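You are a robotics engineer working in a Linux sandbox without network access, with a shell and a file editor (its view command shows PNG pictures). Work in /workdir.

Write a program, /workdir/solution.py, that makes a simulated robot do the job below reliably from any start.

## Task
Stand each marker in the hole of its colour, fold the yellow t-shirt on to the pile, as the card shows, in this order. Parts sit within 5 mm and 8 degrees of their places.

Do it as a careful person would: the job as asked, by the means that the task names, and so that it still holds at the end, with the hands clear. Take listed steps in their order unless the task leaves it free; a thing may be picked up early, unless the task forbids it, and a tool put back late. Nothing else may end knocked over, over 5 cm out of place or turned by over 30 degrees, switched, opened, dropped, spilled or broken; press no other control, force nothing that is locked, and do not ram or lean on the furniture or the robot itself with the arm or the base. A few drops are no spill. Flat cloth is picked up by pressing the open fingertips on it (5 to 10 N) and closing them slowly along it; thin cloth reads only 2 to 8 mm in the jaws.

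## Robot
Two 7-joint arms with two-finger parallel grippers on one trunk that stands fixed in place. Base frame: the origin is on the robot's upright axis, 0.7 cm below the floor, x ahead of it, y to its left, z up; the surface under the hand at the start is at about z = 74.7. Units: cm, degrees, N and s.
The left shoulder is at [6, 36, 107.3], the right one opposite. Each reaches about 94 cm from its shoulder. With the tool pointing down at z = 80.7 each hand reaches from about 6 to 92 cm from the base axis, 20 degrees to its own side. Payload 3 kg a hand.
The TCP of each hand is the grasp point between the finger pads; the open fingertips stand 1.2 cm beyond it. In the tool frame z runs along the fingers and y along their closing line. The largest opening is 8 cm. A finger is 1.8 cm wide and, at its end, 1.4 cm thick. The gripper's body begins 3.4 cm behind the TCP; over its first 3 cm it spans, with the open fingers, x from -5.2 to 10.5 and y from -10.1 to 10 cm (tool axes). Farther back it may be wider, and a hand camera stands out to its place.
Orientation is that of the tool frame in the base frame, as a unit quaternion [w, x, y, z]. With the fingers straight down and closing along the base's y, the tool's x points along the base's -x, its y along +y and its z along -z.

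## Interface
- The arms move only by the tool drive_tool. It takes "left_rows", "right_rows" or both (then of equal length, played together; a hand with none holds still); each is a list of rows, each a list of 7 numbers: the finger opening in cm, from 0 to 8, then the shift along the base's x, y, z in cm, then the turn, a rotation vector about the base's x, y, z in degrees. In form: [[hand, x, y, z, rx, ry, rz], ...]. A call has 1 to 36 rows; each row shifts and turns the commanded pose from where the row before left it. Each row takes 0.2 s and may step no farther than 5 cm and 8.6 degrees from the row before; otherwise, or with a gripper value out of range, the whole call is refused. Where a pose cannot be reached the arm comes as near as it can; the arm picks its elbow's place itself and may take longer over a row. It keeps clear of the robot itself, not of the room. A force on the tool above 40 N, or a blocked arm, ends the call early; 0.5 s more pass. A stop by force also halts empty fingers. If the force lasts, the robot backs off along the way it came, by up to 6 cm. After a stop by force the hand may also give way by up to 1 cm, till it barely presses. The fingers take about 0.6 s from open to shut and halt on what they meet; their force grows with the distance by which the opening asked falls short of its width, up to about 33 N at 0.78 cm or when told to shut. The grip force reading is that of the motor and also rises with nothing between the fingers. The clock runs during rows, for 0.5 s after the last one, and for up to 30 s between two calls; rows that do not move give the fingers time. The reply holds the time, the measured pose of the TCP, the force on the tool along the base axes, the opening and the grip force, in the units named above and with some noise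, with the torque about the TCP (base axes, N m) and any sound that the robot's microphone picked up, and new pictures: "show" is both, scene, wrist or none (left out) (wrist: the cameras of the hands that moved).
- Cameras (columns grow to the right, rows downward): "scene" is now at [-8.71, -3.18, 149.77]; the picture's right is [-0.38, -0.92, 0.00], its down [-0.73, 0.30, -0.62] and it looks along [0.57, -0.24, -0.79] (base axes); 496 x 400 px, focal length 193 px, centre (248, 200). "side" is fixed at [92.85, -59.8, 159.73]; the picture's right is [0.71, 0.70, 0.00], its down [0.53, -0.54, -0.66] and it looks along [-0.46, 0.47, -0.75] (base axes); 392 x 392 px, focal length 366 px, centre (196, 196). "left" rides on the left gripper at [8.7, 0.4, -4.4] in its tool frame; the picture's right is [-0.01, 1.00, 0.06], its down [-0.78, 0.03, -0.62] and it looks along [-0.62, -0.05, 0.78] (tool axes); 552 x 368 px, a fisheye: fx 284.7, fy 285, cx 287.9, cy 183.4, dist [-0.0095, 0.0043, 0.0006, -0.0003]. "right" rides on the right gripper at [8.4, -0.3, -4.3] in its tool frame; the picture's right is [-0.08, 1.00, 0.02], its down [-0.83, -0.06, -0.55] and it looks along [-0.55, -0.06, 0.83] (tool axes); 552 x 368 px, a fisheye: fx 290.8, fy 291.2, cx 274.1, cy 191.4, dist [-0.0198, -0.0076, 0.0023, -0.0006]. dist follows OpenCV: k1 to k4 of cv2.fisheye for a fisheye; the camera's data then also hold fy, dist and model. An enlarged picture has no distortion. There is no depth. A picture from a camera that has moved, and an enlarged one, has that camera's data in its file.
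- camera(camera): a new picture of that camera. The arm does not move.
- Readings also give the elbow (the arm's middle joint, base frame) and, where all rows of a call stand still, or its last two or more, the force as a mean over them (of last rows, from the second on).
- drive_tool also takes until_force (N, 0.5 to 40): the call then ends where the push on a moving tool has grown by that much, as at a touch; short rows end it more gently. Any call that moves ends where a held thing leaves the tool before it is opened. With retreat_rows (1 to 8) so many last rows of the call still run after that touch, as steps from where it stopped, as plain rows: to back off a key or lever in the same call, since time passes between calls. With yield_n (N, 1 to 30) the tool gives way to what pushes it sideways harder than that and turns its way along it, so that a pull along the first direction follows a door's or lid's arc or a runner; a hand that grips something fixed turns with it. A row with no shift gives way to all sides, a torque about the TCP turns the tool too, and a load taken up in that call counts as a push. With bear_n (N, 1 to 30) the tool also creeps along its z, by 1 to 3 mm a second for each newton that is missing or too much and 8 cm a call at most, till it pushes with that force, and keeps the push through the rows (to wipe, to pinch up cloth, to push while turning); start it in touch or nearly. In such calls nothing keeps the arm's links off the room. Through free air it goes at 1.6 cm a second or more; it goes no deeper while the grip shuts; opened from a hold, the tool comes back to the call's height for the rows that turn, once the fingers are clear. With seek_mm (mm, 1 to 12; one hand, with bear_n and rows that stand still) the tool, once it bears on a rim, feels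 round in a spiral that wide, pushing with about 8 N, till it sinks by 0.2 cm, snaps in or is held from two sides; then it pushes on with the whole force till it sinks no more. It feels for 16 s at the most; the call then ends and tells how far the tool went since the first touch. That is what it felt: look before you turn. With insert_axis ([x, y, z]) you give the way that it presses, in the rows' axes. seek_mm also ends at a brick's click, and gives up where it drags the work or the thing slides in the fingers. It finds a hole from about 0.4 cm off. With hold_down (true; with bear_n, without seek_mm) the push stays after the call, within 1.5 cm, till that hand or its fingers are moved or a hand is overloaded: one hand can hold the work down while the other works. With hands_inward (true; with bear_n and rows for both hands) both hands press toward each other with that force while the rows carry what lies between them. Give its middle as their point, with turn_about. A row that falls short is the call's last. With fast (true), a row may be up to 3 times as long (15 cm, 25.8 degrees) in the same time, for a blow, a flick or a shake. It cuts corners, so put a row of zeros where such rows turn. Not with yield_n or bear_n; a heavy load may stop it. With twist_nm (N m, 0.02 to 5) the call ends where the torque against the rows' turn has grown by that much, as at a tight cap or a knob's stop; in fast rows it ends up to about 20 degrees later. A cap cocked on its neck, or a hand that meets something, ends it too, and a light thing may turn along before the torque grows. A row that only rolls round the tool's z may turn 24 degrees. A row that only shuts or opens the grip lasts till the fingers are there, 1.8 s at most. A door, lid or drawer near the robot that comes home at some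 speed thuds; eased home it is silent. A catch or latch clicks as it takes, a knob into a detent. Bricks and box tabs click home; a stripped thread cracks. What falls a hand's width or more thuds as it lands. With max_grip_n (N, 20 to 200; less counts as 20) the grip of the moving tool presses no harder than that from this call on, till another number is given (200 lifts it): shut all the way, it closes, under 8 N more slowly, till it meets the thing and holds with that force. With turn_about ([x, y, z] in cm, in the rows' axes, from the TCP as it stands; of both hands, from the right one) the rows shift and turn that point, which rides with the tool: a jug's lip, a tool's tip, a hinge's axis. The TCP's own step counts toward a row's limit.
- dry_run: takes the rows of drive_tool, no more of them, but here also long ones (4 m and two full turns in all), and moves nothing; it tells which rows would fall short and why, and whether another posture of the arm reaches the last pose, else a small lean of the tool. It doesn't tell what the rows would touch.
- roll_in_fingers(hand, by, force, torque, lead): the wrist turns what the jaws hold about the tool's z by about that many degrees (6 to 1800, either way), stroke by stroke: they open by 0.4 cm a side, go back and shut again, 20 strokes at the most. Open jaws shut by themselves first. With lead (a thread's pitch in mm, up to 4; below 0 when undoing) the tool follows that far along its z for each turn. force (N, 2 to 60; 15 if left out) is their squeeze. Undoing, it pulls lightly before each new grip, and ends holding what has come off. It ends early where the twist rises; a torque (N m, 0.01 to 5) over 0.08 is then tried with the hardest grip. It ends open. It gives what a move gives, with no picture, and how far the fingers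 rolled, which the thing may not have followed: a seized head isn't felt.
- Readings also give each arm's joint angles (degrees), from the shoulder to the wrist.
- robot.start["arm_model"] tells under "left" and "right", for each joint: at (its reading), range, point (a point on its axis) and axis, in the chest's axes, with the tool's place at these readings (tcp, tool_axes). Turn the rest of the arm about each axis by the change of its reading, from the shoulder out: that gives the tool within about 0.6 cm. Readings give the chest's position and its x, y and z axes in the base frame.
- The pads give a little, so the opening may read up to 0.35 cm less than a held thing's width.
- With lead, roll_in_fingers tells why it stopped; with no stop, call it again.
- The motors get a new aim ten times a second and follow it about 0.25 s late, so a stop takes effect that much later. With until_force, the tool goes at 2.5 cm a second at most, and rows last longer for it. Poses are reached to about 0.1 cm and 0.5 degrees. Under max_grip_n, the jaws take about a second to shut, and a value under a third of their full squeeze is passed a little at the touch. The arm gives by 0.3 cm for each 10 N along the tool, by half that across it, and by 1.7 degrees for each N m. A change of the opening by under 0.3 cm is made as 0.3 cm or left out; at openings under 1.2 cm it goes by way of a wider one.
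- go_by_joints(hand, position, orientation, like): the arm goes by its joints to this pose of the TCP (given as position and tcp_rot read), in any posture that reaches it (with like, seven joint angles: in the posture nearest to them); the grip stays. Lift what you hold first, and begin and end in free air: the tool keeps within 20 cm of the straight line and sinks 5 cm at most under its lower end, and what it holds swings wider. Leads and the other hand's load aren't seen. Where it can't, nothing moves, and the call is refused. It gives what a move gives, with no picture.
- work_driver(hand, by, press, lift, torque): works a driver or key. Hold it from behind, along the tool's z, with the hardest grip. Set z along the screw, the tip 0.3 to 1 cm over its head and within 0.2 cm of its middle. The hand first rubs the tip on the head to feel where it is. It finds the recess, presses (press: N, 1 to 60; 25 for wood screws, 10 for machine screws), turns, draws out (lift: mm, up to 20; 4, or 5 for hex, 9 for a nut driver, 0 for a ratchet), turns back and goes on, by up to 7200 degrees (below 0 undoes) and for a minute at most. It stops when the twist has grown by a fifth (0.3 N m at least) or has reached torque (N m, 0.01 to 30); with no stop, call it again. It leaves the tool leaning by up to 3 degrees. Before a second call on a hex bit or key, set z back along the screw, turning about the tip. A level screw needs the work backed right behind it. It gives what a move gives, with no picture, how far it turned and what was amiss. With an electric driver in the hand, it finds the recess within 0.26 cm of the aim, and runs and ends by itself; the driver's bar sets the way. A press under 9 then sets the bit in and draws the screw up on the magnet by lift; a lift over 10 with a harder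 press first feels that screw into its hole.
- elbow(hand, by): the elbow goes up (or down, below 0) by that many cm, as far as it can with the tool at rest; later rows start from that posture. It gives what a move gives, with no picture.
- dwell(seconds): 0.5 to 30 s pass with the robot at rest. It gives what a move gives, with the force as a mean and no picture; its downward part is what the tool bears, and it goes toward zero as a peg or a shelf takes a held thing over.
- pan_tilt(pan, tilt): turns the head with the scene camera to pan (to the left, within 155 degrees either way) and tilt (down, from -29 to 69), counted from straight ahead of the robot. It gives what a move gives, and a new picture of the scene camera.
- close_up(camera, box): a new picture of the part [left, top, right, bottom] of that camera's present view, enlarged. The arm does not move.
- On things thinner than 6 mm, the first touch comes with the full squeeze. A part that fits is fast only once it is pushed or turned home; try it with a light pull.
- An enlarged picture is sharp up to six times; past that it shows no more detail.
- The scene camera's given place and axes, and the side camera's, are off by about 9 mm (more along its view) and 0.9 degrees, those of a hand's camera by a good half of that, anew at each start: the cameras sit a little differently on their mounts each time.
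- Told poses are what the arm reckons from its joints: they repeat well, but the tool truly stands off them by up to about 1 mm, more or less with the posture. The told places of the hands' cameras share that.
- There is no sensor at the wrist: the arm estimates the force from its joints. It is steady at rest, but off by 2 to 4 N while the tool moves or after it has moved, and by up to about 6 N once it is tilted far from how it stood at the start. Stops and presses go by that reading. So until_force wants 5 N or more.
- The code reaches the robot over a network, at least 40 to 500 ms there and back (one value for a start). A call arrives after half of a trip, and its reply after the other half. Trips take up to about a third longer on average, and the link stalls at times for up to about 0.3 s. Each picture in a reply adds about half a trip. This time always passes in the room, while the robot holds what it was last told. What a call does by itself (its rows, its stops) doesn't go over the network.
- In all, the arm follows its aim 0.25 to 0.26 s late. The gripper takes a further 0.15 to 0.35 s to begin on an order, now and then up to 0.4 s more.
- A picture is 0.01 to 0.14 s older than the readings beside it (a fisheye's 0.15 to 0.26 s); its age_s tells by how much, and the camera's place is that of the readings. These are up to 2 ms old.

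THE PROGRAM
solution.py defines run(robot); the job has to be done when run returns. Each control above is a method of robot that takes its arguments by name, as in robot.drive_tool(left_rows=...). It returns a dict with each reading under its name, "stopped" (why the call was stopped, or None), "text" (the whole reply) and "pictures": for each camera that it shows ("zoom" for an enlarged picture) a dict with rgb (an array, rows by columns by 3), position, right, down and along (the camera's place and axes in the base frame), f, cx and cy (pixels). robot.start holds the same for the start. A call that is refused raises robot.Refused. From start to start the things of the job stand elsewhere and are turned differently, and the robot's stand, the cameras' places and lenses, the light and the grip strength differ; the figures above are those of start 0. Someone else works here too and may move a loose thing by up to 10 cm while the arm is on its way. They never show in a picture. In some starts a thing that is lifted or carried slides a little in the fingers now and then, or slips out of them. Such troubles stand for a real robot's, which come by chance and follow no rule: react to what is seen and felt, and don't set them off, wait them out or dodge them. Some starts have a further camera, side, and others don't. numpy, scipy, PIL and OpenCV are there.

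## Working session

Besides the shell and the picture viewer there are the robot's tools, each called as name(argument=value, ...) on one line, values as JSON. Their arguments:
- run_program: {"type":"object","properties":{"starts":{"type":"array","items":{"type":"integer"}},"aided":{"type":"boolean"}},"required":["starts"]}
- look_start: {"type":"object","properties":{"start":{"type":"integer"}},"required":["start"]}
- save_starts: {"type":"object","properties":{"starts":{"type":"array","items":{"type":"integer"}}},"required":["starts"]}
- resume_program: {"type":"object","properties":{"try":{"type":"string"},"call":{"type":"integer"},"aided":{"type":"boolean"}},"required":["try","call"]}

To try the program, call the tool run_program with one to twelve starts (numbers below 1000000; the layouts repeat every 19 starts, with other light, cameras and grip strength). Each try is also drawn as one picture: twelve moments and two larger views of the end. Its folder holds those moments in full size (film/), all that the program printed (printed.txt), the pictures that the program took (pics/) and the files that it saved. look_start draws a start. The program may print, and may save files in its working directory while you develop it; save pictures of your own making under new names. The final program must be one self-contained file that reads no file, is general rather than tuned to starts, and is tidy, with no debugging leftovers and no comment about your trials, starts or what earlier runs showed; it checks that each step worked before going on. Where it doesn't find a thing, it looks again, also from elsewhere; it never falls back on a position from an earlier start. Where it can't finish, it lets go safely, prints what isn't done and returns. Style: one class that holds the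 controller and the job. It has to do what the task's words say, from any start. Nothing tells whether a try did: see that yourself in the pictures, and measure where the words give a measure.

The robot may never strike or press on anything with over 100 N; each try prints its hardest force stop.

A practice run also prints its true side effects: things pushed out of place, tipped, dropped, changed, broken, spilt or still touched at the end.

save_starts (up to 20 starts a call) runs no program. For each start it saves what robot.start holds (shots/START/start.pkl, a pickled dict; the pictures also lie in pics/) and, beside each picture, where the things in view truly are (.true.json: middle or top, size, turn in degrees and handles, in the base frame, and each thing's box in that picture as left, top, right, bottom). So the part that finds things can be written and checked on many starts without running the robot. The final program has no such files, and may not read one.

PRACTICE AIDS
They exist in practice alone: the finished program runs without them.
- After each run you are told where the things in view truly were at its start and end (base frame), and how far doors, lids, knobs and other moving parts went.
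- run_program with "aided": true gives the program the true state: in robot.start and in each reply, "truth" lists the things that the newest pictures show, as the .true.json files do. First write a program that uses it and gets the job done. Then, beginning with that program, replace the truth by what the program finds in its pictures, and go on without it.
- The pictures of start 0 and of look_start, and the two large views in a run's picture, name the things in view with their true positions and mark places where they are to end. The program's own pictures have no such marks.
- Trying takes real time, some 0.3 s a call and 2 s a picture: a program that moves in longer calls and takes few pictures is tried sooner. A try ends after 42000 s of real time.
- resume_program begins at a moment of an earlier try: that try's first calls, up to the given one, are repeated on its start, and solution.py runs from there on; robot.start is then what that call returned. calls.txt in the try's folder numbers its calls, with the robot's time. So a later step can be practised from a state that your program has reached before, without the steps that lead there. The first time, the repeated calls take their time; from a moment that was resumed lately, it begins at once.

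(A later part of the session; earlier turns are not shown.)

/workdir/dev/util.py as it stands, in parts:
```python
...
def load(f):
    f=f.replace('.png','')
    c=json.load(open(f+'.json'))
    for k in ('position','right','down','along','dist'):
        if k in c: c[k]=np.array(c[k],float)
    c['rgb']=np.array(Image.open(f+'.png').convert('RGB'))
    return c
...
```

View /workdir/runs/034_start111/film.png

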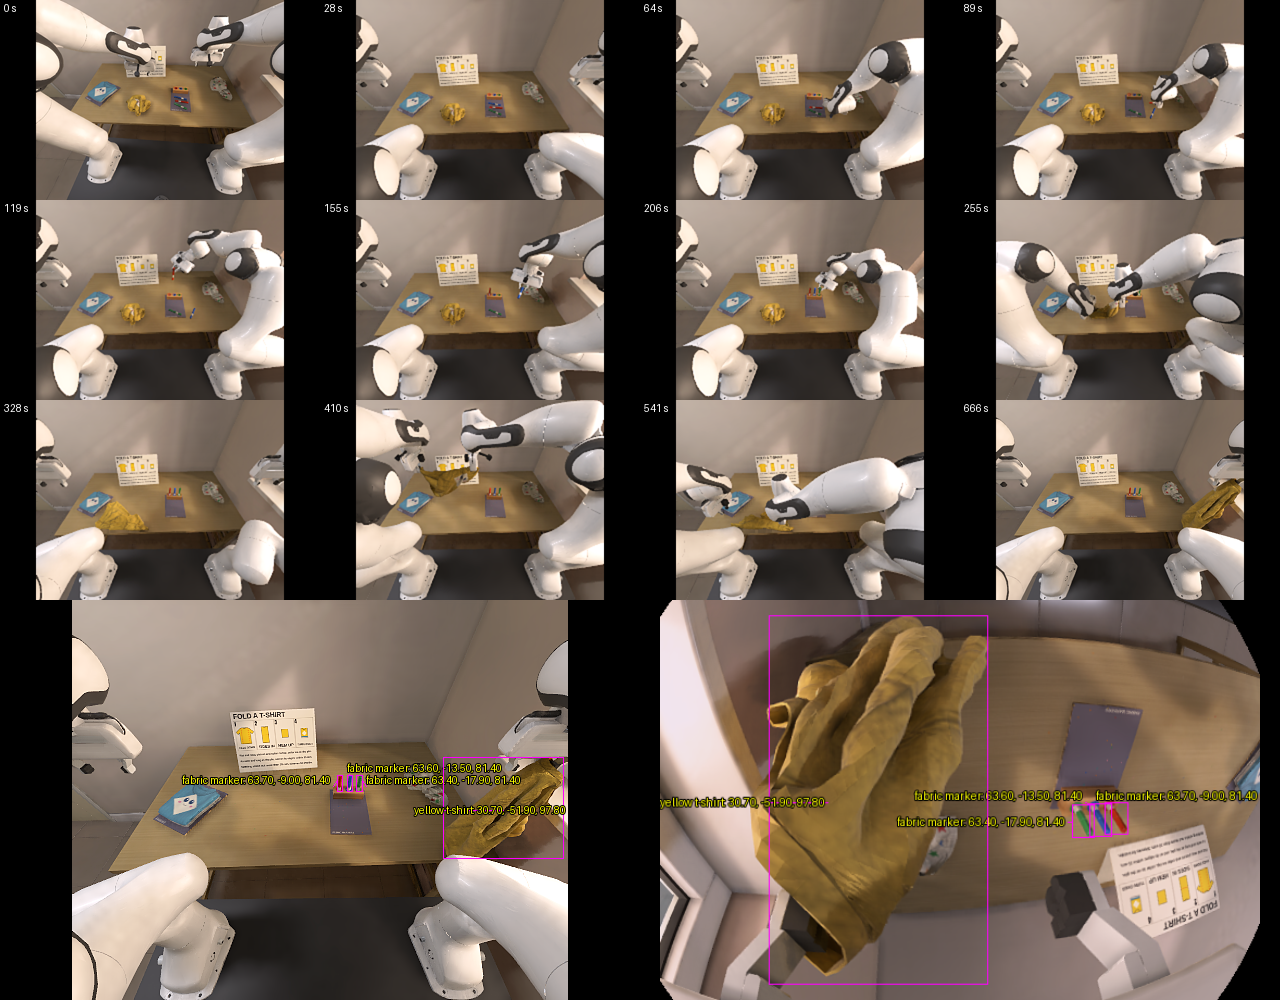

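```bash
cd /workdir; ls runs | sed 's/_start.*//' | uniq -c | tail -8; for d in runs/03[2-4]_*; do if grep -q ^edges $d/log.txt; then echo == $d; awk '/^pile/{p=$0} /^box/{b=$0} /^pinch/{pi=$0} /^above square_up/{if(!s){print p; print b; print pi; print $0}} /^edges/{if(!s)print $0; s=1} /take_packet/{s=0}' $d/log.txt | sed -E 's/namespace//; s/array//g; s/rims=.*//; s/([0-9]\.[0-9])[0-9]+/\1/g; s/.name.: .yellow t-shirt.,//; s/.own_corners.*lies_open/ /' | cut -c1-250; fi; done
```

```text
     10 026
      1 027
      1 028
     12 029
     12 030
     12 031
     12 033
     12 034
== runs/033_start107
pile (middle=([58.7, 19.8]), angle=12.8, length=21.6, width=18.0, 
box [ 42.8 -15.2] [25.7 21.0 16.2]
pinch True {'left': ([ 48.1,  -5.8,  75.8, -64.2, -14.8, -10.  ,   4.4 ]), 'right': ([ 53.5 , -16.9,  75.8, 115.7, -14.8,  10.  ,   4.4 ])} [0.7, 0.7]
above square_up 328 True { 'centre': [57.8, 20.0, 80.0], 'corners': [[46.9, 25.0, 80.0], [51.3, 10.1, 79.8], [70.8, 15.8, 78.9], [66.4, 30.6, 79.5]], 'top_z': 82.5,  ': 0.2, 'neck': [68.4, 23.2, 78.9]}
edges [[0.2, -1.0, -3.7], [0.0, -0.9, -6.2], [-0.5, -0.7, -5.0], [2.0, -1.2, 2.4]]
== runs/033_start108
pile (middle=([47.2, 32.8]), angle=26.5, length=21.9, width=18.5, 
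box [ 40.8  -10.5] [64.1 21.9 15.7]
pinch True {'left': ([ 39.2,   0.5,  75.3, -25.8, -14.8, -10.  ,   4.4 ]), 'right': ([ 50.4,  -4.8,  75.3, 154.1, -14.8,  10.  ,   4.4 ])} [0.8, 0.6]
above square_up 331 True { 'centre': [44.9, 32.7, 79.3], 'corners': [[33.3, 34.9, 79.6], [41.2, 21.6, 79.3], [58.1, 30.9, 78.7], [48.9, 45.0, 79.1]], 'top_z': 82.2,  ': 0.2, 'neck': [54.2, 37.0, 78.1]}
edges [[-1.5, -2.7, -3.8], [0.7, -0.0, -2.5], [1.2, 0.9, -1.2], [-1.4, -1.9, -8.9]]
== runs/033_start114
pile (middle=([45.5, 27.4]), angle=-21.2, length=22.2, width=17.7, 
box [ 41.1 -17.  ] [71.5 21.1 16.0]
pinch True {'left': ([ 38.1,  -6.6,  76.7, -18.4, -14.8, -10.  ,   4.4 ]), 'right': ([ 49.8, -10.5,  76.7, 161.5, -14.8,  10.  ,   4.4 ])} [0.8, 0.7]
above square_up 355 True { 'centre': [44.3, 28.2, 80.8], 'corners': [[33.3, 24.2, 81.4], [50.4, 15.9, 78.6], [57.2, 30.4, 81.2], [38.0, 37.7, 81.6]], 'top_z': 83.4,  ': 0.2, 'neck': [55.9, 23.8, 79.5]}
edges [[0.1, -0.4, 5.4], [0.7, -0.6, -4.7], [0.7, 0.2, -3.8], [-0.1, -0.6, 5.7]]
== runs/034_start100
pile (middle=([40.2, 36.1]), angle=33.6, length=21.3, width=18.0, 
box [35.6 -0.5] [46.5 21.2 18.8 ]
pinch True {'left': ([ 36.5,  10.8,  75.5, -43.4, -12.0, -10.  ,   4.4 ]), 'right': ([ 47.0,   0.9,  75.5, 136.5, -12.0,  10.  ,   4.4 ])} [0.8, 0.8]
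above square_up 334 True { 'centre': [36.5, 35.2, 78.6], 'corners': [[23.8, 36.7, 77.7], [36.0, 23.0, 80.3], [50.9, 35.3, 79.2], [38.5, 47.5, 80.2]], 'top_z': 81.2,  ': 0.2, 'neck': [44.8, 42.0, 78.0]}
edges [[-2.0, -3.8, -5.3], [1.4, 1.1, -3.8], [2.0, 1.5, -7.0], [0.0, -1.2, -9.9]]
== runs/034_start101
pile (middle=([53.1, 30.3]), angle=17.1, length=22.1, width=18.3, 
box [40.2 -0.2] [25.3 21.2 18.0]
pinch True {'left': ([ 45.4,   9.7,  76.5, -64.6, -13.0, -10.  ,   4.4 ]), 'right': ([ 51.2,  -2.6,  76.5, 115.3, -13.0,  10.  ,   4.4 ])} [0.9, 0.8]
above square_up 372 True { 'centre': [50.6, 30.8, 80.1], 'corners': [[38.9, 35.0, 80.3], [45.7, 19.0, 80.6], [64.0, 27.0, 80.7], [56.6, 43.2, 80.4]], 'top_z': 82.4,  ': 0.2, 'neck': [60.8, 35.3, 79.4]}
edges [[-1.3, -2.6, -3.0], [2.2, 1.5, -4.5], [0.8, 0.5, -3.5], [-0.2, -1.1, -8.8]]
== runs/034_start102
pile (middle=([39.6, 39.7]), angle=23.9, length=20.9, width=18.2, 
box [35.5  -1.6] [37.5 22.6 19.2]
pinch True {'left': ([ 38.6 ,  10.0,  76.8 , -52.4, -11.4, -10.  ,   4.4 ]), 'right': ([ 47.6,  -1.7,  76.8 , 127.5, -11.4,  10.  ,   4.4 ])} [0.8, 0.7]
above square_up 396 True { 'centre': [37.5, 39.1, 80.0], 'corners': [[25.3, 41.6, 80.7], [33.8, 26.7, 80.0], [50.7, 35.4, 81.1], [41.3, 51.9, 79.5]], 'top_z': 82.4,  ': 0.2, 'neck': [47.7, 44.4, 79.0]}
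edges [[-0.6, -1.6, -3.9], [2.0, 1.2, -2.1], [2.2, 1.4, -6.3], [0.8, 0.2, 4.6]]
pile (middle=([39.7, 38.9]), angle=22.6, length=19.7, width=17.8, 
box [31.2  -0.8] [30.   23.5 17.8]
pinch True {'left': ([ 36.5,   9.9,  76.7, -60.  ,  -8.3, -10.  ,   4.4 ]), 'right': ([ 43.2,  -1.6,  76.8, 120.  , -18.3,  10.  ,   4.4 ])} [0.8, 0.8]
above square_up 383 True { 'centre': [36.1, 38.3, 79.4], 'corners': [[23.8, 42.2, 79.1], [32.7, 26.3, 79.8], [51.7, 35.8, 78.1], [42.2, 52.4, 78.0]], 'top_z': 81.5,  ': 0.2, 'neck': [44.0, 42.2, 79.5]}
edges [[0.2, -1.6, -2.9], [1.8, 1.3, -7.1], [3.3, 2.3, -7.9], [-0.2, -0.7, -9.7]]
== runs/034_start105
pile (middle=([52.6 , 25.7]), angle=32.0, length=21.8, width=17.9, 
box [ 37.3 -14.  ] [61.5 21.6  15.8]
pinch True {'left': ([ 36.1,  -3.0,  75.7, -28.4, -14.8, -10.  ,   4.4 ]), 'right': ([ 47.0,  -8.9,  75.7, 151.5, -14.8,  10.  ,   4.4 ])} [0.7, 0.7]
above square_up 304 True { 'centre': [51.5, 25.5, 79.4], 'corners': [[39.7, 27.3, 80.4], [48.3, 14.0, 80.0], [65.2, 23.7, 78.8], [56.9, 36.9, 79.6]], 'top_z': 81.8,  ': 0.2, 'neck': [60.9, 30.1, 78.4]}
edges [[-1.4, -2.0, -5.5], [-1.1, -1.5, -4.0], [-0.2, -0.5, 1.6], [0.1, -1.1, 2.4]]
== runs/034_start107
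pile (middle=([58.5, 20.  ]), angle=12.3, length=21.5, width=18.1, 
box [ 40.8 -12.2] [16.2 21.0 17.2]
pinch True {'left': ([ 47.5,  -3.5,  76.1, -73.7, -14.2 , -10.  ,   4.4 ]), 'right': ([ 51.1, -15.9,  76.1, 106.2, -14.2 ,  10.  ,   4.4 ])} [0.7, 0.7]
above square_up 387 True { 'centre': [57.9, 20.2, 79.8], 'corners': [[46.6, 26.3, 80.9], [51.0, 9.6, 81.4], [70.6, 13.4, 78.6], [67.9, 30.6, 79.9]], 'top_z': 82.6,  ': 0.2, 'neck': [70.1, 22.1, 78.5]}
edges [[1.2, 0.4, 4.3], [0.2, -0.5, -7.3], [0.2, -0.2, 2.3], [0.5, -0.0, 3.2]]
== runs/034_start110
pile (middle=([56.3, 18.6]), angle=4.1, length=22.2, width=18.7, 
box [ 46.4 -24.8] [68.0 22.0 16.2 ]
pinch True {'left': ([ 44.1, -13.9,  75.3, -21.9, -14.8, -10.  ,   4.4 ]), 'right': ([ 55.6, -18.5,  75.3, 158.0, -14.8,  10.  ,   4.4 ])} [0.8, 0.8]
above square_up 358 True { 'centre': [55.3, 18.8, 79.0], 'corners': [[45.7, 26.1, 78.7], [46.5, 9.8, 79.8], [68.6, 12.4, 77.3], [65.5, 26.9, 77.9]], 'top_z': 81.4,  ': 0.2, 'neck': [67.5, 17.6, 77.8]}
edges [[0.5, -0.4, 2.8], [-0.1, -1.2, -2.1], [-0.2, -0.4, -2.0], [-0.5, -1.0, 6.0]]
== runs/034_start113
pile (middle=([56.0, 37.5]), angle=-14.0, length=21.6, width=18.0, 
box [44.1 -7.1] [74.1 20.8  17.2]
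pinch True {'left': ([ 40.2,   2.9,  76.1, -15.8, -14.1, -10.  ,   4.4 ]), 'right': ([ 52.6,  -0.5,  76.1, 164.1, -14.1,  10.  ,   4.4 ])} [0.8, 0.7]
above square_up 377 True { 'centre': [54.6, 38.2, 80.0], 'corners': [[44.7, 30.5, 80.3], [63.9, 26.9, 79.1], [66.4, 44.8, 79.0], [47.3, 47.8, 80.6]], 'top_z': 82.5,  ': 0.2, 'neck': [66.9, 35.9, 78.7]}
edges [[0.9, -0.4, -3.4], [1.0, 0.1, -3.7], [0.8, 0.4, -0.6], [0.5, -0.3, -8.3]]
== runs/034_start116
pile (middle=([49.8, 36.7]), angle=0.0, length=21.9, width=18.1, 
box [32.9 -5.5] [11.3 21.2 18.6]
pinch True {'left': ([ 40.3,   3.1,  75.8, -78.6, -12.2, -10.  ,   4.4 ]), 'right': ([ 43.1, -10.8,  75.8, 101.3, -12.2,  10.  ,   4.4 ])} [0.8, 0.8]
above square_up 402 True { 'centre': [48.5, 36.6, 79.3], 'corners': [[39.2, 28.0, 80.3], [59.1, 27.6, 78.9], [58.9, 46.0, 78.0], [38.8, 45.3, 79.5]], 'top_z': 81.6,  ': 0.2, 'neck': [59.9, 36.4, 78.4]}
edges [[0.0, -1.0, 4.6], [0.9, 0.5, -6.6], [0.6, 0.4, -0.4], [0.7, 0.1, 2.6]]
```

```bash
cd /workdir; for d in runs/034_*; do if grep -q ^DRAW $d/log.txt; then echo == $d $(grep feel_table $d/log.txt | sed -n 3p | sed -E 's/.*r\[([^]]*)\].*/\1/'); grep -E "^DRAW|^SLID" $d/log.txt | sed -E 's/array//g; s/np.float64//g; s/([0-9]\.[0-9])[0-9]+/\1/g' | cut -c1-250; fi; done; python3 -c "
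import json
print(json.dumps(json.load(open('shots/500/pics/000_scene.true.json')))[:2500])"
```

```text
== runs/034_start100 49.42, -41.38, 74.49
DRAW (([40.0, 36.1]), 33.6) [48.5  54.5] 33.6 {'name': 'shirt board', 'centre': [48.4, 54.6, 73.5], 'size': [22.6, 26.0, 0.6], 'yaw': -58.0, 'tilt': 0, 'foot_top_z': [73.3, 73.8]}
SLID True (([40.0, 36.1]), 33.6) [40.2 36.2] 33.6
DRAW (([48.5 , 54.5]), 33.6) [40.2 36.1] 33.6 {'name': 'shirt board', 'centre': [39.9, 36.3, 73.5], 'size': [22.6, 26.0, 0.6], 'yaw': -58.0, 'tilt': 0, 'foot_top_z': [73.3, 73.8]}
DRAW (([48.5 , 54.5]), 33.6) [40.6 36.2] 35.6 {'name': 'shirt board', 'centre': [39.9, 36.3, 73.5], 'size': [22.6, 26.0, 0.6], 'yaw': -58.0, 'tilt': 0, 'foot_top_z': [73.3, 73.8]}
SLID True (([48.5 , 54.5]), 33.6) [48.3  54.2] 33.6
== runs/034_start101 52.66, -44.88, 75.52
DRAW (([53.4 , 29.9]), 18.4) [65.6 50.2] 18.4 {'name': 'shirt board', 'centre': [65.4, 50.4, 74.6], 'size': [21.8, 26.1, 0.6], 'yaw': -74.0, 'tilt': 0, 'foot_top_z': [74.3, 75.0]}
SLID True (([53.4 , 29.9]), 18.4) [53.1 30.4] 16.4
DRAW (([65.6, 50.2]), 18.4) [53.1 30.3] 17.1 {'name': 'shirt board', 'centre': [52.9, 30.7, 74.6], 'size': [21.8, 26.1, 0.6], 'yaw': -75.0, 'tilt': 0, 'foot_top_z': [74.3, 75.0]}
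DRAW (([65.6, 50.2]), 18.4) [62.1 43.9] 20.4 {'name': 'shirt board', 'centre': [61.6, 44.2, 74.6], 'size': [21.8, 26.1, 0.6], 'yaw': -73.0, 'tilt': 0, 'foot_top_z': [74.3, 75.0]}
SLID True (([65.6, 50.2]), 18.4) [65.1 49.4] 20.4
== runs/034_start102 52.86, -52.81, 75.75
DRAW (([38.8, 39.1]), 25.0) [42.3 42.9] 25.0 {'name': 'shirt board', 'centre': [42.2, 43.1, 74.8], 'size': [20.6, 27.1, 0.6], 'yaw': -67.0, 'tilt': 0, 'foot_top_z': [74.5, 75.1]}
DRAW (([38.8, 39.1]), 25.0) [42.2 42.7] 25.0 {'name': 'shirt board', 'centre': [42.2, 43.1, 74.8], 'size': [20.6, 27.1, 0.6], 'yaw': -67.0, 'tilt': 0, 'foot_top_z': [74.5, 75.1]}
DRAW (([38.8, 39.1]), 25.0) [42.3 42.5] 25.0 {'name': 'shirt board', 'centre': [42.2, 43.1, 74.8], 'size': [20.6, 27.1, 0.6], 'yaw': -67.0, 'tilt': 0, 'foot_top_z': [74.5, 75.1]}
SLID True (([38.8, 39.1]), 25.0) [39.4 39.3] 25.0
DRAW (([42.3, 42.9]), 25.0) [39.6 39.7] 23.9 {'name': 'shirt board', 'centre': [38.8, 39.8, 74.8], 'size': [20.6, 27.1, 0.6], 'yaw': -67.0, 'tilt': 0, 'foot_top_z': [74.5, 75.1]}
DRAW (([42.3, 42.9]), 25.0) [40.3 40.1] 23.0 {'name': 'shirt board', 'centre': [38.8, 39.8, 74.8], 'size': [20.6, 27.1, 0.6], 'yaw': -67.0, 'tilt': 0, 'foot_top_z': [74.5, 75.1]}
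SLID True (([42.3, 42.9]), 25.0) [42.1 42.7] 25.0
DRAW (([40.2, 37.6]), 26.5) [41.9 42.4] 26.5 {'name': 'shirt board', 'centre': [40.6, 42.3, 74.8], 'size': [20.6, 27.1, 0.6], 'yaw': -65.0, 'tilt': 0, 'foot_top_z': [74.5, 75.1]}
DRAW (([40.2, 37.6]), 26.5) [42.4 42.4] 26.5 {'name': 'shirt board', 'centre': [40.6, 42.3, 74.8], 'size': [20.6, 27.1, 0.6], 'yaw': -65.0, 'tilt': 0, 'foot_top_z': [74.5, 75.1]}
SLID True (([40.2, 37.6]), 26.5) [39.8 38.8] 22.5
DRAW (([41.9, 42.4]), 26.5) [39.7 38.9] 22.6 {'name': 'shirt board', 'centre': [38.8, 40.0, 74.8], 'size': [20.6, 27.1, 0.6], 'yaw': -67.0, 'tilt': 0, 'foot_top_z': [74.5, 75.1]}
SLID True (([41.9, 42.4]), 26.5) [41.8 42.1] 26.5
== runs/034_start105 46.13, -63.04, 74.62
DRAW (([52.5 , 25.6]), 32.3) [56.0 29.5] 32.3 {'name': 'shirt board', 'centre': [56.0, 29.6, 73.7], 'size': [20.2, 28.0, 0.6], 'yaw': -59.0, 'tilt': 0, 'foot_top_z': [73.4, 74.0]}
SLID True (([52.5 , 25.6]), 32.3) [52.5 25.7] 32.3
DRAW (([56.0, 29.5]), 32.3) [52.6  25.7] 32.0 {'name': 'shirt board', 'centre': [52.6, 26.1, 73.7], 'size': [20.2, 28.0, 0.6], 'yaw': -59.0, 'tilt': 0, 'foot_top_z': [73.4, 74.0]}
DRAW (([56.0, 29.5]), 32.3) [53.9 27.1] 32.3 {'name': 'shirt board', 'centre': [54.0, 27.4, 73.7], 'size': [20.2, 28.0, 0.6], 'yaw': -60.0, 'tilt': 0, 'foot_top_z': [73.4, 74.0]}
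SLID True (([56.0, 29.5]), 32.3) [55.2 28.9] 32.3
== runs/034_start112 47.34, -35.79, 74.48
DRAW (([55.4, 42.3]), -23.1) [57.1 57.7] -23.1 {'name': 'shirt board', 'centre': [57.1, 58.0, 73.6], 'size': [21.0, 28.6, 0.6], 'yaw': -114.0, 'tilt': 0, 'foot_top_z': [73.3, 73.9]}
DRAW (([55.4, 42.3]), -23.1) [56.4 47.6] -39.1 {'name': 'shirt board', 'centre': [56.6, 48.1, 73.6], 'size': [21.0, 28.6, 0.6], 'yaw': -130.0, 'tilt': 0, 'foot_top_z': [73.3, 73.9]}
DRAW (([55.4, 42.3]), -23.1) [56.1 47.2] -39.1 {'name': 'shirt board', 'centre': [56.5, 48.0, 73.6], 'size': [21.0, 28.6, 0.6], 'yaw': -131.0, 'tilt': 0, 'foot_top_z': [73.3, 73.9]}
DRAW (([55.4, 42.3]), -23.1) [55.9 46.7] -39.1 {'name': 'shirt board', 'centre': [56.3, 47.9, 73.6], 'size': [21.0, 28.6, 0.6], 'yaw': -131.0, 'tilt': 0, 'foot_top_z': [73.3, 73.9]}
SLID False (([55.4, 42.3]), -23.1) [55.8 46.4] -39.1
DRAW (([57.1, 57.7]), -23.1) [56.3 47.4] -41.1 {'name': 'shirt board', 'centre': [56.2, 47.8, 73.6], 'size': [21.0, 28.6, 0.6], 'yaw': -132.0, 'tilt': 0, 'foot_top_z': [73.3, 73.9]}
DRAW (([57.1, 57.7]), -23.1) [56.2 52.6] -41.1 {'name': 'shirt board', 'centre': [56.2, 52.7, 73.6], 'size': [21.0, 28.6, 0.6], 'yaw': -132.0, 'tilt': 0, 'foot_top_z': [73.3, 73.9]}
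DRAW (([57.1, 57.7]), -23.1) [56.3 52.9] -41.1 {'name': 'shirt board', 'centre': [56.2, 52.7, 73.6], 'size': [21.0, 28.6, 0.6], 'yaw': -132.0, 'tilt': 0, 'foot_top_z': [73.3, 73.9]}
DRAW (([57.1, 57.7]), -23.1) [56.4 53.2] -41.1 {'name': 'shirt board', 'centre': [56.1, 52.6, 73.6], 'size': [21.0, 28.6, 0.6], 'yaw': -132.0, 'tilt': 0, 'foot_top_z': [73.3, 73.9]}
SLID False (([57.1, 57.7]), -23.1) [56.4 53.3] -41.1
DRAW (([55.4, 42.4]), -41.1) [56.1  52.1] -41.1 {'name': 'shirt board', 'centre': [56.0, 52.5, 73.6], 'size': [21.0, 28.6, 0.6], 'yaw': -132.0, 'tilt': 0, 'foot_top_z': [73.3, 73.9]}
DRAW (([55.4, 42.4]), -41.1) [56.0 50.2] -43.1 {'name': 'shirt board', 'centre': [55.9, 51.2, 73.6], 'size': [21.0, 28.6, 0.6], 'yaw': -133.0, 'tilt': 0, 'foot_top_z': [73.3, 73.9]}
DRAW (([55.4, 42.4]), -41.1) [55.9 49.7] -43.1 {'name': 'shirt board', 'centre': [55.8, 51.2, 73.6], 'size': [21.0, 28.6, 0.6], 'yaw': -133.0, 'tilt': 0, 'foot_top_z': [73.3, 73.9]}
DRAW (([55.4, 42.4]), -41.1) [55.8 49.3 ] -43.1 {'name': 'shirt board', 'centre': [55.8, 51.2, 73.6], 'size': [21.0, 28.6, 0.6], 'yaw': -133.0, 'tilt': 0, 'foot_top_z': [73.3, 73.9]}
SLID False (([55.4, 42.4]), -41.1) [55.6 48.8] -43.1
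DRAW (([57.1, 57.7]), -23.1) [56.0 50.7] -43.0 {'name': 'shirt board', 'centre': [55.8, 51.2, 73.6], 'size': [21.0, 28.6, 0.6], 'yaw': -133.0, 'tilt': 0, 'foot_top_z': [73.3, 73.9]}
SLID True (([57.1, 57.7]), -23.1) [57.0 57.4] -29.1
== runs/034_start113 45.31, -56.3, 75.11
DRAW (([55.9, 37.3]), -14.0) [58.6  39.2] -14.0 {'name': 'shirt board', 'centre': [58.6, 39.5, 74.2], 'size': [20.9, 28.6, 0.6], 'yaw': -106.0, 'tilt': 0, 'foot_top_z': [73.9, 74.5]}
SLID True (([55.9, 37.3]), -14.0) [56.1  37.5] -14.0
DRAW (([58.6 , 39.2]), -14.0) [56.0 37.5] -14.0 {'name': 'shirt board', 'centre': [56.0, 37.8, 74.2], 'size': [20.9, 28.6, 0.6], 'yaw': -106.0, 'tilt': 0, 'foot_top_z': [73.9, 74.5]}
SLID True (([58.6 , 39.2]), -14.0) [58.5 39.2] -14.0
{"time_s": 0.0, "things": [{"name": "fabric marker", "centre": [48.9, -24.5, 75.6], "size": [1.6, 1.4, 11.4], "yaw": 7.0, "tilt": 90, "foot_top_z": [74.6, 76.6], "box": [298, 218, 326, 224]}, {"name": "fabric marker", "centre": [55.2, -24.5, 75.6], "size": [1.6, 1.4, 11.4], "yaw": -24.0, "tilt": 90, "foot_top_z": [74.6, 76.6], "box": [297, 203, 323, 216]}, {"name": "fabric marker", "centre": [43.5, -22.9, 75.6], "size": [1.6, 1.4, 11.4], "yaw": -7.0, "tilt": 90, "foot_top_z": [74.6, 76.6], "box": [296, 228, 325, 236]}, {"name": "yellow t-shirt", "centre": [54.6, 16.4, 77.5], "corners": [[45.0, 22.4, 74.7], [58.4, 4.3, 75.1], [64.1, 11.2, 74.5], [48.4, 26.9, 74.7]], "top_z": 85.4, "own_corners": [[46.7, 16.6, 74.5], [54.0, 16.9, 74.4], [58.7, 6.2, 74.4], [49.8, 24.5, 74.4]], "lies_open": 0.2, "neck": [62.8, 13.5, 74.8], "box": [191, 184, 245, 226]}, {"name": "marker board", "centre": [53.0, -23.6, 74.6], "size": [18.8, 25.6, 0.6], "yaw": -95.0, "tilt": 0, "foot_top_z": [74.3, 74.9], "box": [286, 191, 334, 243]}, {"name": "marker stand", "centre":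 [61.8, -24.5, 76.9], "size": [14.0, 5.0, 4.1], "yaw": -95.0, "tilt": 0, "foot_top_z": [74.9, 79.0], "box": [292, 188, 326, 205]}, {"name": "folding card", "centre": [96.0, 2.5, 87.6], "size": [42.0, 19.3, 26.5], "yaw": -105.0, "tilt": 0, "foot_top_z": [74.3, 100.9], "box": [211, 103, 299, 171]}]}
```

```bash
cd /workdir; grep -n -A14 -m1 "^edges" runs/034_start102/log.txt | cut -c1-230; grep -h "draw_board" runs/034_*/log.txt | grep "STOP" | sed -E 's/ q\[[^]]*\]//' | cut -c1-200 | head -40
```

```text
301:edges [[-0.6, -1.6, -3.9], [2.0, 1.2, -2.1], [2.2, 1.4, -6.3], [0.8, 0.2, 4.6]]
302-#254 t=677.6 real=3488 drive_tool travel<park<pat l[29.98, 47.99, 119.98] F[0.0, 0.0, -0.7] gap7.99 q[-26, -54, 0, 144, 0, 90, -26] 
303-#255 t=683.5 real=3492 drive_tool travel<come_to<pat r[25.13, 29.2, 93.67] F[-0.7, 0.3, 0.6] gap7.99 q[38, 38, 44, 97, -43, 57, -89] 
304-   TEXT right hand out of reach, approached as far as the arm can: row 26 (row 26: the arm would meet the other arm; short by 3.0 cm and 7.0 degrees) | right joints allow a turn about the tool's z of: [0.0, -50.0] | stops so f
305-#256 t=684.4 real=3493 elbow raise_elbows<travel<come_to r[25.16, 29.18, 93.66] F[-0.8, 0.0, 0.3] gap7.99 q[38, 38, 44, 97, -43, 57, -89] 
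306-#257 t=686.0 real=3494 drive_tool travel<come_to<pat r[25.16, 31.47, 91.84] F[-0.8, 0.7, -0.5] gap7.99 q[26, 64, 72, 90, -74, 75, -84] 
307-   TEXT right hand out of reach, approached as far as the arm can: row 1 (row 1: the arm would meet the other arm; short by 1.0 cm and 2.0 degrees) | right joints allow a turn about the tool's z of: [20.0, -120.0] | stops so f
308-#258 t=686.9 real=3494 elbow raise_elbows<travel<come_to r[25.13, 31.46, 91.8] F[-0.1, 0.2, -0.6] gap7.99 q[26, 64, 72, 90, -74, 75, -84] 
309-#259 t=687.7 real=3495 drive_tool travel<come_to<pat r[25.13, 31.46, 91.8] F[-0.1, 0.3, -0.7] gap7.99 q[26, 64, 72, 90, -74, 75, -84] 
310-   TEXT right hand out of reach, approached as far as the arm can: row 1 (row 1: the arm would meet the other arm; short by 4.7 cm and 5.0 degrees) | right joints allow a turn about the tool's z of: [20.0, -120.0] | stops so f
311-#260 t=688.6 real=3496 elbow raise_elbows<travel<come_to r[25.13, 31.46, 91.8] F[0.0, 0.4, -0.6] gap7.99 q[26, 64, 72, 90, -74, 75, -84] 
312-#261 t=689.5 real=3496 drive_tool travel<come_to<pat r[25.11, 31.49, 91.72] F[-0.1, 0.2, -0.3] gap7.99 q[26, 64, 72, 90, -74, 75, -84] 
313-   TEXT right hand out of reach, approached as far as the arm can: row 1 (row 1: the arm would meet the other arm; short by 3.2 cm and 3.0 degrees) | right joints allow a turn about the tool's z of: [0.0, -120.0] | stops so fa
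314-#262 t=690.4 real=3497 elbow raise_elbows<travel<come_to r[25.11, 31.49, 91.72] F[-0.2, 0.2, -0.2] gap7.99 q[26, 64, 72, 90, -74, 75, -84] 
315-#263 t=691.1 real=3497 drive_tool travel<come_to<pat r[25.11, 31.49, 91.72] F[-0.2, 0.1, -0.2] gap7.99 q[26, 64, 72, 90, -74, 75, -84] 
#226 t=630.2 real=2459 drive_tool draw_board<draw_board<slide_pile l[58.94, 61.59, 75.23] F[-0.4, -0.2, 1.6] gap7.77 STOP stopped in row 12 (left hand): the force on the tool changed by as much as was
#266 t=774.7 real=3339 drive_tool draw_board<draw_board<slide_pile l[50.51, 42.94, 75.25] F[-0.1, 1.1, 1.5] gap7.79 STOP stopped in row 10 (left hand): the force on the tool changed by as much as was 
#268 t=777.6 real=3376 drive_tool draw_board<draw_board<slide_pile l[50.5, 42.92, 75.25] F[-1.2, 0.3, 3.3] gap7.79 STOP stopped in row 3 (left hand): the force on the tool passed its limit at 40 N (th
#275 t=800.2 real=3468 drive_tool draw_board<draw_board<slide_pile l[50.72, 43.62, 75.18] F[-1.6, -0.1, 3.8] gap7.79 STOP stopped in row 11 (left hand): the force on the tool changed by as much as was
#215 t=574.3 real=2791 drive_tool draw_board<draw_board<slide_pile l[77.55, 54.32, 76.51] F[2.6, -1.1, 2.6] gap7.97 STOP stopped in row 13 (left hand): the force on the tool changed by as much as was 
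#246 t=673.4 real=3592 drive_tool draw_board<draw_board<slide_pile l[64.89, 33.98, 76.31] F[2.6, 0.6, 1.0] gap8.0 STOP stopped in row 11 (left hand): the force on the tool changed by as much as was as
#248 t=679.8 real=3685 drive_tool draw_board<draw_board<slide_pile l[74.77, 49.76, 75.69] F[1.2, -0.1, 4.7] gap8.0 STOP stopped in row 23 (left hand): the force on the tool passed its limit at 69 N (t
#255 t=700.8 real=3754 drive_tool draw_board<draw_board<slide_pile l[73.84, 48.14, 76.25] F[1.1, 0.3, 0.3] gap8.0 STOP stopped in row 12 (left hand): the force on the tool changed by as much as was as
#214 t=564.0 real=2752 drive_tool draw_board<draw_board<slide_pile l[54.15, 48.47, 76.54] F[0.0, 0.7, 1.4] gap7.99 STOP stopped in row 11 (left hand): the force on the tool passed its limit at 40 N (t
#216 t=566.1 real=2759 drive_tool draw_board<draw_board<slide_pile l[54.2, 48.52, 76.56] F[1.0, 1.1, 0.2] gap7.99 STOP stopped in row 2 (left hand): the force on the tool passed its limit at 40 N (the
#223 t=586.0 real=2792 drive_tool draw_board<draw_board<slide_pile l[54.03, 48.28, 76.55] F[0.3, 2.1, 0.5] gap7.99 STOP stopped in row 10 (left hand): the force on the tool changed by as much as was a
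#225 t=588.3 real=2802 drive_tool draw_board<draw_board<slide_pile l[54.08, 48.22, 76.55] F[-0.3, 2.3, 0.0] gap7.99 STOP stopped in row 3 (left hand): the force on the tool passed its limit at 40 N (t
#232 t=608.3 real=2834 drive_tool draw_board<draw_board<slide_pile l[54.1, 48.16, 76.54] F[0.5, 1.5, -0.7] gap7.99 STOP stopped in row 10 (left hand): the force on the tool changed by as much as was a
#311 t=813.8 real=3893 drive_tool draw_board<draw_board<slide_pile l[50.7, 44.79, 76.52] F[1.7, 0.9, -0.7] gap7.99 STOP stopped in row 9 (left hand): the force on the tool changed by as much as was as
#313 t=816.6 real=3905 drive_tool draw_board<draw_board<slide_pile l[50.68, 44.74, 76.51] F[1.2, 1.2, -0.2] gap7.99 STOP stopped in row 4 (left hand): the force on the tool passed its limit at 40 N (t
#320 t=836.8 real=3933 drive_tool draw_board<draw_board<slide_pile l[51.71, 45.08, 76.27] F[0.2, 1.4, -0.4] gap7.99 STOP stopped in row 13 (left hand): the force on the tool changed by as much as was 
#403 t=1131.6 real=5478 drive_tool draw_board<draw_board<slide_pile l[52.64, 47.75, 76.78] F[1.5, 3.0, 2.1] gap7.99 STOP stopped in row 11 (left hand): the force on the tool changed by as much as was 
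#405 t=1134.0 real=5487 drive_tool draw_board<draw_board<slide_pile l[52.61, 47.74, 76.58] F[0.6, 1.5, 1.5] gap7.99 STOP stopped in row 4 (left hand): the force on the tool passed its limit at 40 N (t
#412 t=1153.4 real=5511 drive_tool draw_board<draw_board<slide_pile l[53.01, 47.76, 76.85] F[1.1, 1.2, 3.5] gap7.99 STOP stopped in row 9 (left hand): the force on the tool changed by as much as was a
#491 t=1354.8 real=6040 drive_tool draw_board<draw_board<slide_pile l[51.43, 43.71, 76.56] F[-0.8, 1.7, 1.5] gap7.99 STOP stopped in row 8 (left hand): the force on the tool changed by as much as was 
#201 t=553.8 real=2495 drive_tool draw_board<draw_board<slide_pile l[67.41, 36.76, 75.51] F[1.3, 1.5, 1.0] gap7.81 STOP stopped in row 9 (left hand): the force on the tool changed by as much as was as
#224 t=627.5 real=3255 drive_tool draw_board<draw_board<slide_pile l[64.05, 32.96, 75.49] F[0.1, -0.4, 0.1] gap7.79 STOP stopped in row 10 (left hand): the force on the tool changed by as much as was 
#226 t=631.0 real=3278 drive_tool draw_board<draw_board<slide_pile l[65.89, 34.83, 75.31] F[-0.6, 1.4, 0.9] gap7.79 STOP stopped in row 7 (left hand): the force on the tool passed its limit at 40 N (t
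#233 t=651.4 real=3312 drive_tool draw_board<draw_board<slide_pile l[65.46, 34.44, 75.48] F[1.0, 1.9, 0.1] gap7.79 STOP stopped in row 10 (left hand): the force on the tool changed by as much as was a
#192 t=555.2 real=2432 drive_tool draw_board<draw_board<slide_pile l[69.99, 52.28, 75.37] F[0.9, 0.9, 0.6] gap7.97 STOP stopped in row 10 (left hand): the force on the tool changed by as much as was a
#201 t=577.7 real=2470 drive_tool draw_board<draw_board<slide_pile l[67.29, 38.9, 75.38] F[0.9, 0.6, 2.1] gap7.97 STOP stopped in row 11 (left hand): the force on the tool changed by as much as was as
#210 t=597.0 real=2497 drive_tool draw_board<draw_board<slide_pile l[66.94, 38.44, 75.36] F[0.5, 0.3, 2.7] gap7.97 STOP stopped in row 11 (left hand): the force on the tool changed by as much as was a
#219 t=616.2 real=2529 drive_tool draw_board<draw_board<slide_pile l[66.77, 37.99, 75.33] F[0.1, 1.2, 0.4] gap7.97 STOP stopped in row 11 (left hand): the force on the tool changed by as much as was a
#254 t=729.1 real=3588 drive_tool draw_board<draw_board<slide_pile l[45.59, 56.88, 75.23] F[1.2, -0.5, 1.3] gap7.99 STOP stopped in row 11 (left hand): the force on the tool changed by as much as was 
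#263 t=749.4 real=3624 drive_tool draw_board<draw_board<slide_pile l[45.57, 62.08, 75.33] F[0.5, 0.3, 1.9] gap7.99 STOP stopped in row 5 (left hand): the force on the tool changed by as much as was as
#272 t=769.1 real=3650 drive_tool draw_board<draw_board<slide_pile l[45.63, 62.52, 75.26] F[0.6, 0.1, 1.7] gap7.99 STOP stopped in row 6 (left hand): the force on the tool changed by as much as was as
#281 t=788.8 real=3678 drive_tool draw_board<draw_board<slide_pile l[45.82, 62.58, 75.22] F[0.3, 0.6, 1.5] gap7.99 STOP stopped in row 6 (left hand): the force on the tool changed by as much as was as
#356 t=1075.3 real=5221 drive_tool draw_board<draw_board<slide_pile l[66.35, 43.03, 75.37] F[0.3, 2.7, 1.5] gap7.99 STOP stopped in row 11 (left hand): the force on the tool changed by as much as was 
#358 t=1079.6 real=5231 drive_tool draw_board<draw_board<slide_pile l[65.36, 38.31, 74.76] F[-0.3, 1.3, 1.9] gap7.99 STOP stopped in row 10 (left hand): the force on the tool passed its limit at 45 N 
#365 t=1096.7 real=5251 drive_tool draw_board<draw_board<slide_pile l[66.2, 40.79, 75.11] F[1.3, 0.7, 2.5] gap7.99 STOP stopped in row 12 (left hand): the force on the tool changed by as much as was a
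#367 t=1100.6 real=5260 drive_tool draw_board<draw_board<slide_pile l[65.57, 38.67, 74.78] F[1.4, 3.3, 4.2] gap7.97 STOP stopped in row 8 (left hand): the force on the tool passed its limit at 45 N (t
#374 t=1117.7 real=5280 drive_tool draw_board<draw_board<slide_pile l[66.04, 40.19, 74.87] F[0.8, 2.3, 2.4] gap7.99 STOP stopped in row 14 (left hand): the force on the tool changed by as much as was 
#376 t=1121.5 real=5287 drive_tool draw_board<draw_board<slide_pile l[65.16, 38.1, 74.8] F[-6.5, 2.3, 6.8] gap7.91 STOP stopped in row 7 (left hand): the force on the tool passed its limit at 50 N (th
#383 t=1138.3 real=5308 drive_tool draw_board<draw_board<slide_pile l[66.23, 40.27, 74.81] F[0.9, 0.0, 3.0] gap7.99 STOP stopped in row 14 (left hand): the force on the tool changed by as much as was 
#385 t=1142.0 real=5318 drive_tool draw_board<draw_board<slide_pile l[65.79, 38.94, 74.77] F[0.3, 0.4, 4.0] gap7.99 STOP stopped in row 7 (left hand): the force on the tool passed its limit at 50 N (t
```

```bash
cd /workdir; cat dev/fake.py | head -150; cat dev/rehearse.py; ls dev
```

```text
# runs the rehearsal in solution.py against a perfect robot
import sys; sys.path.insert(0,'/workdir'); import os; os.chdir('/workdir/tmp')
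from util import *
import solution as S, pickle
from solution import *
class R:
    class Refused(Exception): pass
    def __init__(s,n): s.start=pickle.load(open(f'/workdir/shots/{n}/start.pkl','rb')); s.now={k:v for k,v in s.start.items() if k!='pictures'}; s.now['stopped']=None; s.now['text']=''
    def drive_tool(s,**k):
        for h in HANDS:
            rows=k.get(h+'_rows'); assert rows is None or 0<len(rows)<=36
            for r in rows or []:
                assert norm(r[1:4])<=5 and norm(r[4:])<=8.6,r
                s.now[h+'_position']=(np.array(s.now[h+'_position'])+r[1:4]).round(2).tolist(); q=s.now[h+'_tcp_rot']
                q=(Rotation.from_rotvec(r[4:],degrees=True)*Rotation.from_quat(q[1:]+q[:1])).as_quat().tolist(); s.now[h+'_tcp_rot']=q[3:]+q[:3]
        return dict(s.now)
    def go_by_joints(s,hand,position,orientation,like): s.now[hand+'_position']=position; s.now[hand+'_tcp_rot']=orientation; return dict(s.now)
for n in sys.argv[1:]:
    d=job_of(sorted(r for r in glob.glob('/workdir/runs/0[23]*_start*') if int(r.split('start')[1])%19==int(n) and glob.glob(r+'/state_*'))[-1]).__dict__; d.pop('aim')
    S.Job.survey=lambda j:j.__dict__.update(d); S.Job.find_holes=S.Job.look_at_pile=lambda j:0
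    S.run(R(n)); print('ok',n)
class Air(Dbg):
    def seen_of(j,polys):
        g=level_plane(polys[0].mean(0),j.table,(38,38),.2); m=np.zeros(g.shape[:2],np.uint8)
        for p in polys: cv2.fillPoly(m,[grid_pixels(g,p).round().astype(np.int32)],1)
        m=m>0; j.s=SimpleNamespace(grid=g,mask=m,outline=outline_of(g,m),middle=g[m].mean(0)[:2],area=m.sum()*.04,face_up=False,picture=m); return j.s
    def look_at_shirt(j,*a): return j.s
    shirt_from_above=look_at_shirt
    def shirt_in(j,cam,g,t):
        m=norm(g[...,:2]-j.pile.middle)<9; return SimpleNamespace(mask=m)
    def tones_in(j,*a): return 0
    def from_above(j,c,*a): return dict(position=at(c,120),right=np.array([0,-1.,0]),down=np.array([-1.,0,0]),along=-UP,f=200,cx=200,cy=200,rgb=np.random.default_rng(0).integers(0,255,(400,400,3)))
    def slide_pile(j,m,a):
        old=j.pile.middle; j.draw_board(m,a); j.pile.middle=m; j.draw_board(old,a); j.pile_spot=m; j.map_room()
    def come_to(j,g):
        if sys._getframe(1).f_code.co_name=='draw_board': print('  draw',g['left'][[0,1,3,4]].round(),'pile',j.pile.middle.round(),round(j.pile.angle),'stretch %.0f'%stretch_of('left',g['left'][:3],tool_axes(g['left'][3:6])[:,2]),'twist %.0f'%(g['left'][3]-easy_yaw('left',g['left'])))
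        return Job.come_to(j,g)
    def holds(j,h): return True
    def look_at_hanging(j,h):
        j.k=getattr(j,'k',0)+1; return SimpleNamespace(face_up=j.k==1,by_hem=j.k<3,length=44)
    def pinch(j,g):
        r=Job.pinch(j,g)
        if not r: print('  no pinch',sys._getframe(1).f_code.co_name,{h:round(float(j.pinch_cost(h,p,*p[3:5])),1) for h,p in g.items()})
        return r
    def lay_out(j,end,trail,length,facing):
        log('lay',end,trail); j.seen_of(flaps(np.array([*(end+19.2*heading(trail)),trail,1,0,99.]))); j.facing=facing
        guarded(j,lambda:Job.lay_out(j,end,trail,length,facing)); j.park()
def run(robot):
    j=Air(Spy(robot)); j.survey(); j.map_room(); j.park()
    R=np.array([[1,1],[1,-1],[-1,-1],[-1,1.]])
    s=j.seen_of([j.middle+R*15]); guarded(j,lambda:j.spread_by_hem(s,end_corners(s.outline,0))); j.park()
    b=box_around(j.s.outline,j.facing,(.52,.92)); print(j.facing)
    guarded(j,lambda:j.fold_sides(j.s,b)); j.park()
    guarded(j,lambda:j.tuck_in(b)); j.park()
    j.seen_of([b.middle+R*[21,8.5]@axes(b.angle)]); guarded(j,lambda:j.fold_hem_up(*j.tuck_in(b))); j.park()
    s=j.seen_of([b.middle+(R*[11,9]-[12,0])@axes(b.angle)])
    guarded(j,lambda:j.lay_on_pile(box_around(s.outline,b.angle))); j.park()
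    j.seen_of([j.pile.middle+(R*[11,9]+2)@axes(j.pile.angle+5)]); guarded(j,lambda:j.square_up(0)); guarded(j,j.clear_pile)
    guarded(j,lambda:j.spread_by_far_ends(s)); guarded(j,lambda:j.trail_down('left',35))
    s=j.seen_of(flaps(np.array([*j.middle,30,1,40,5.]))[:1]); guarded(j,lambda:j.spread_by_sleeves(s,likely_cuffs(s.outline,np.array([*j.middle,30,1,40,5.]))))
b38.py
b44.py
b47.py
base.py
cast.py
cloth.py
e1.py
e2.py
e3.py
e4.py
e5.py
e6.py
ed.py
fake.py
full.py
kin.py
layouts.pkl
lays.pkl
lib.py
maps.pkl
mark.py
rehearse.py
seq.py
t1.py
t10.py
t104.py
t11.py
t12.py
t13.py
t14.py
t15.py
t16.py
t17.py
t18.py
t19.py
t2.py
t20.py
t21.py
t22.py
t23.py
t3.py
t30.py
t31.py
t32.py
t33.py
t34.py
t35.py
t36.py
t37.py
t4.py
t5.py
t6.py
t7.py
t8.py
t9.py
util.py
vp.py
vq.py
x1.py
```

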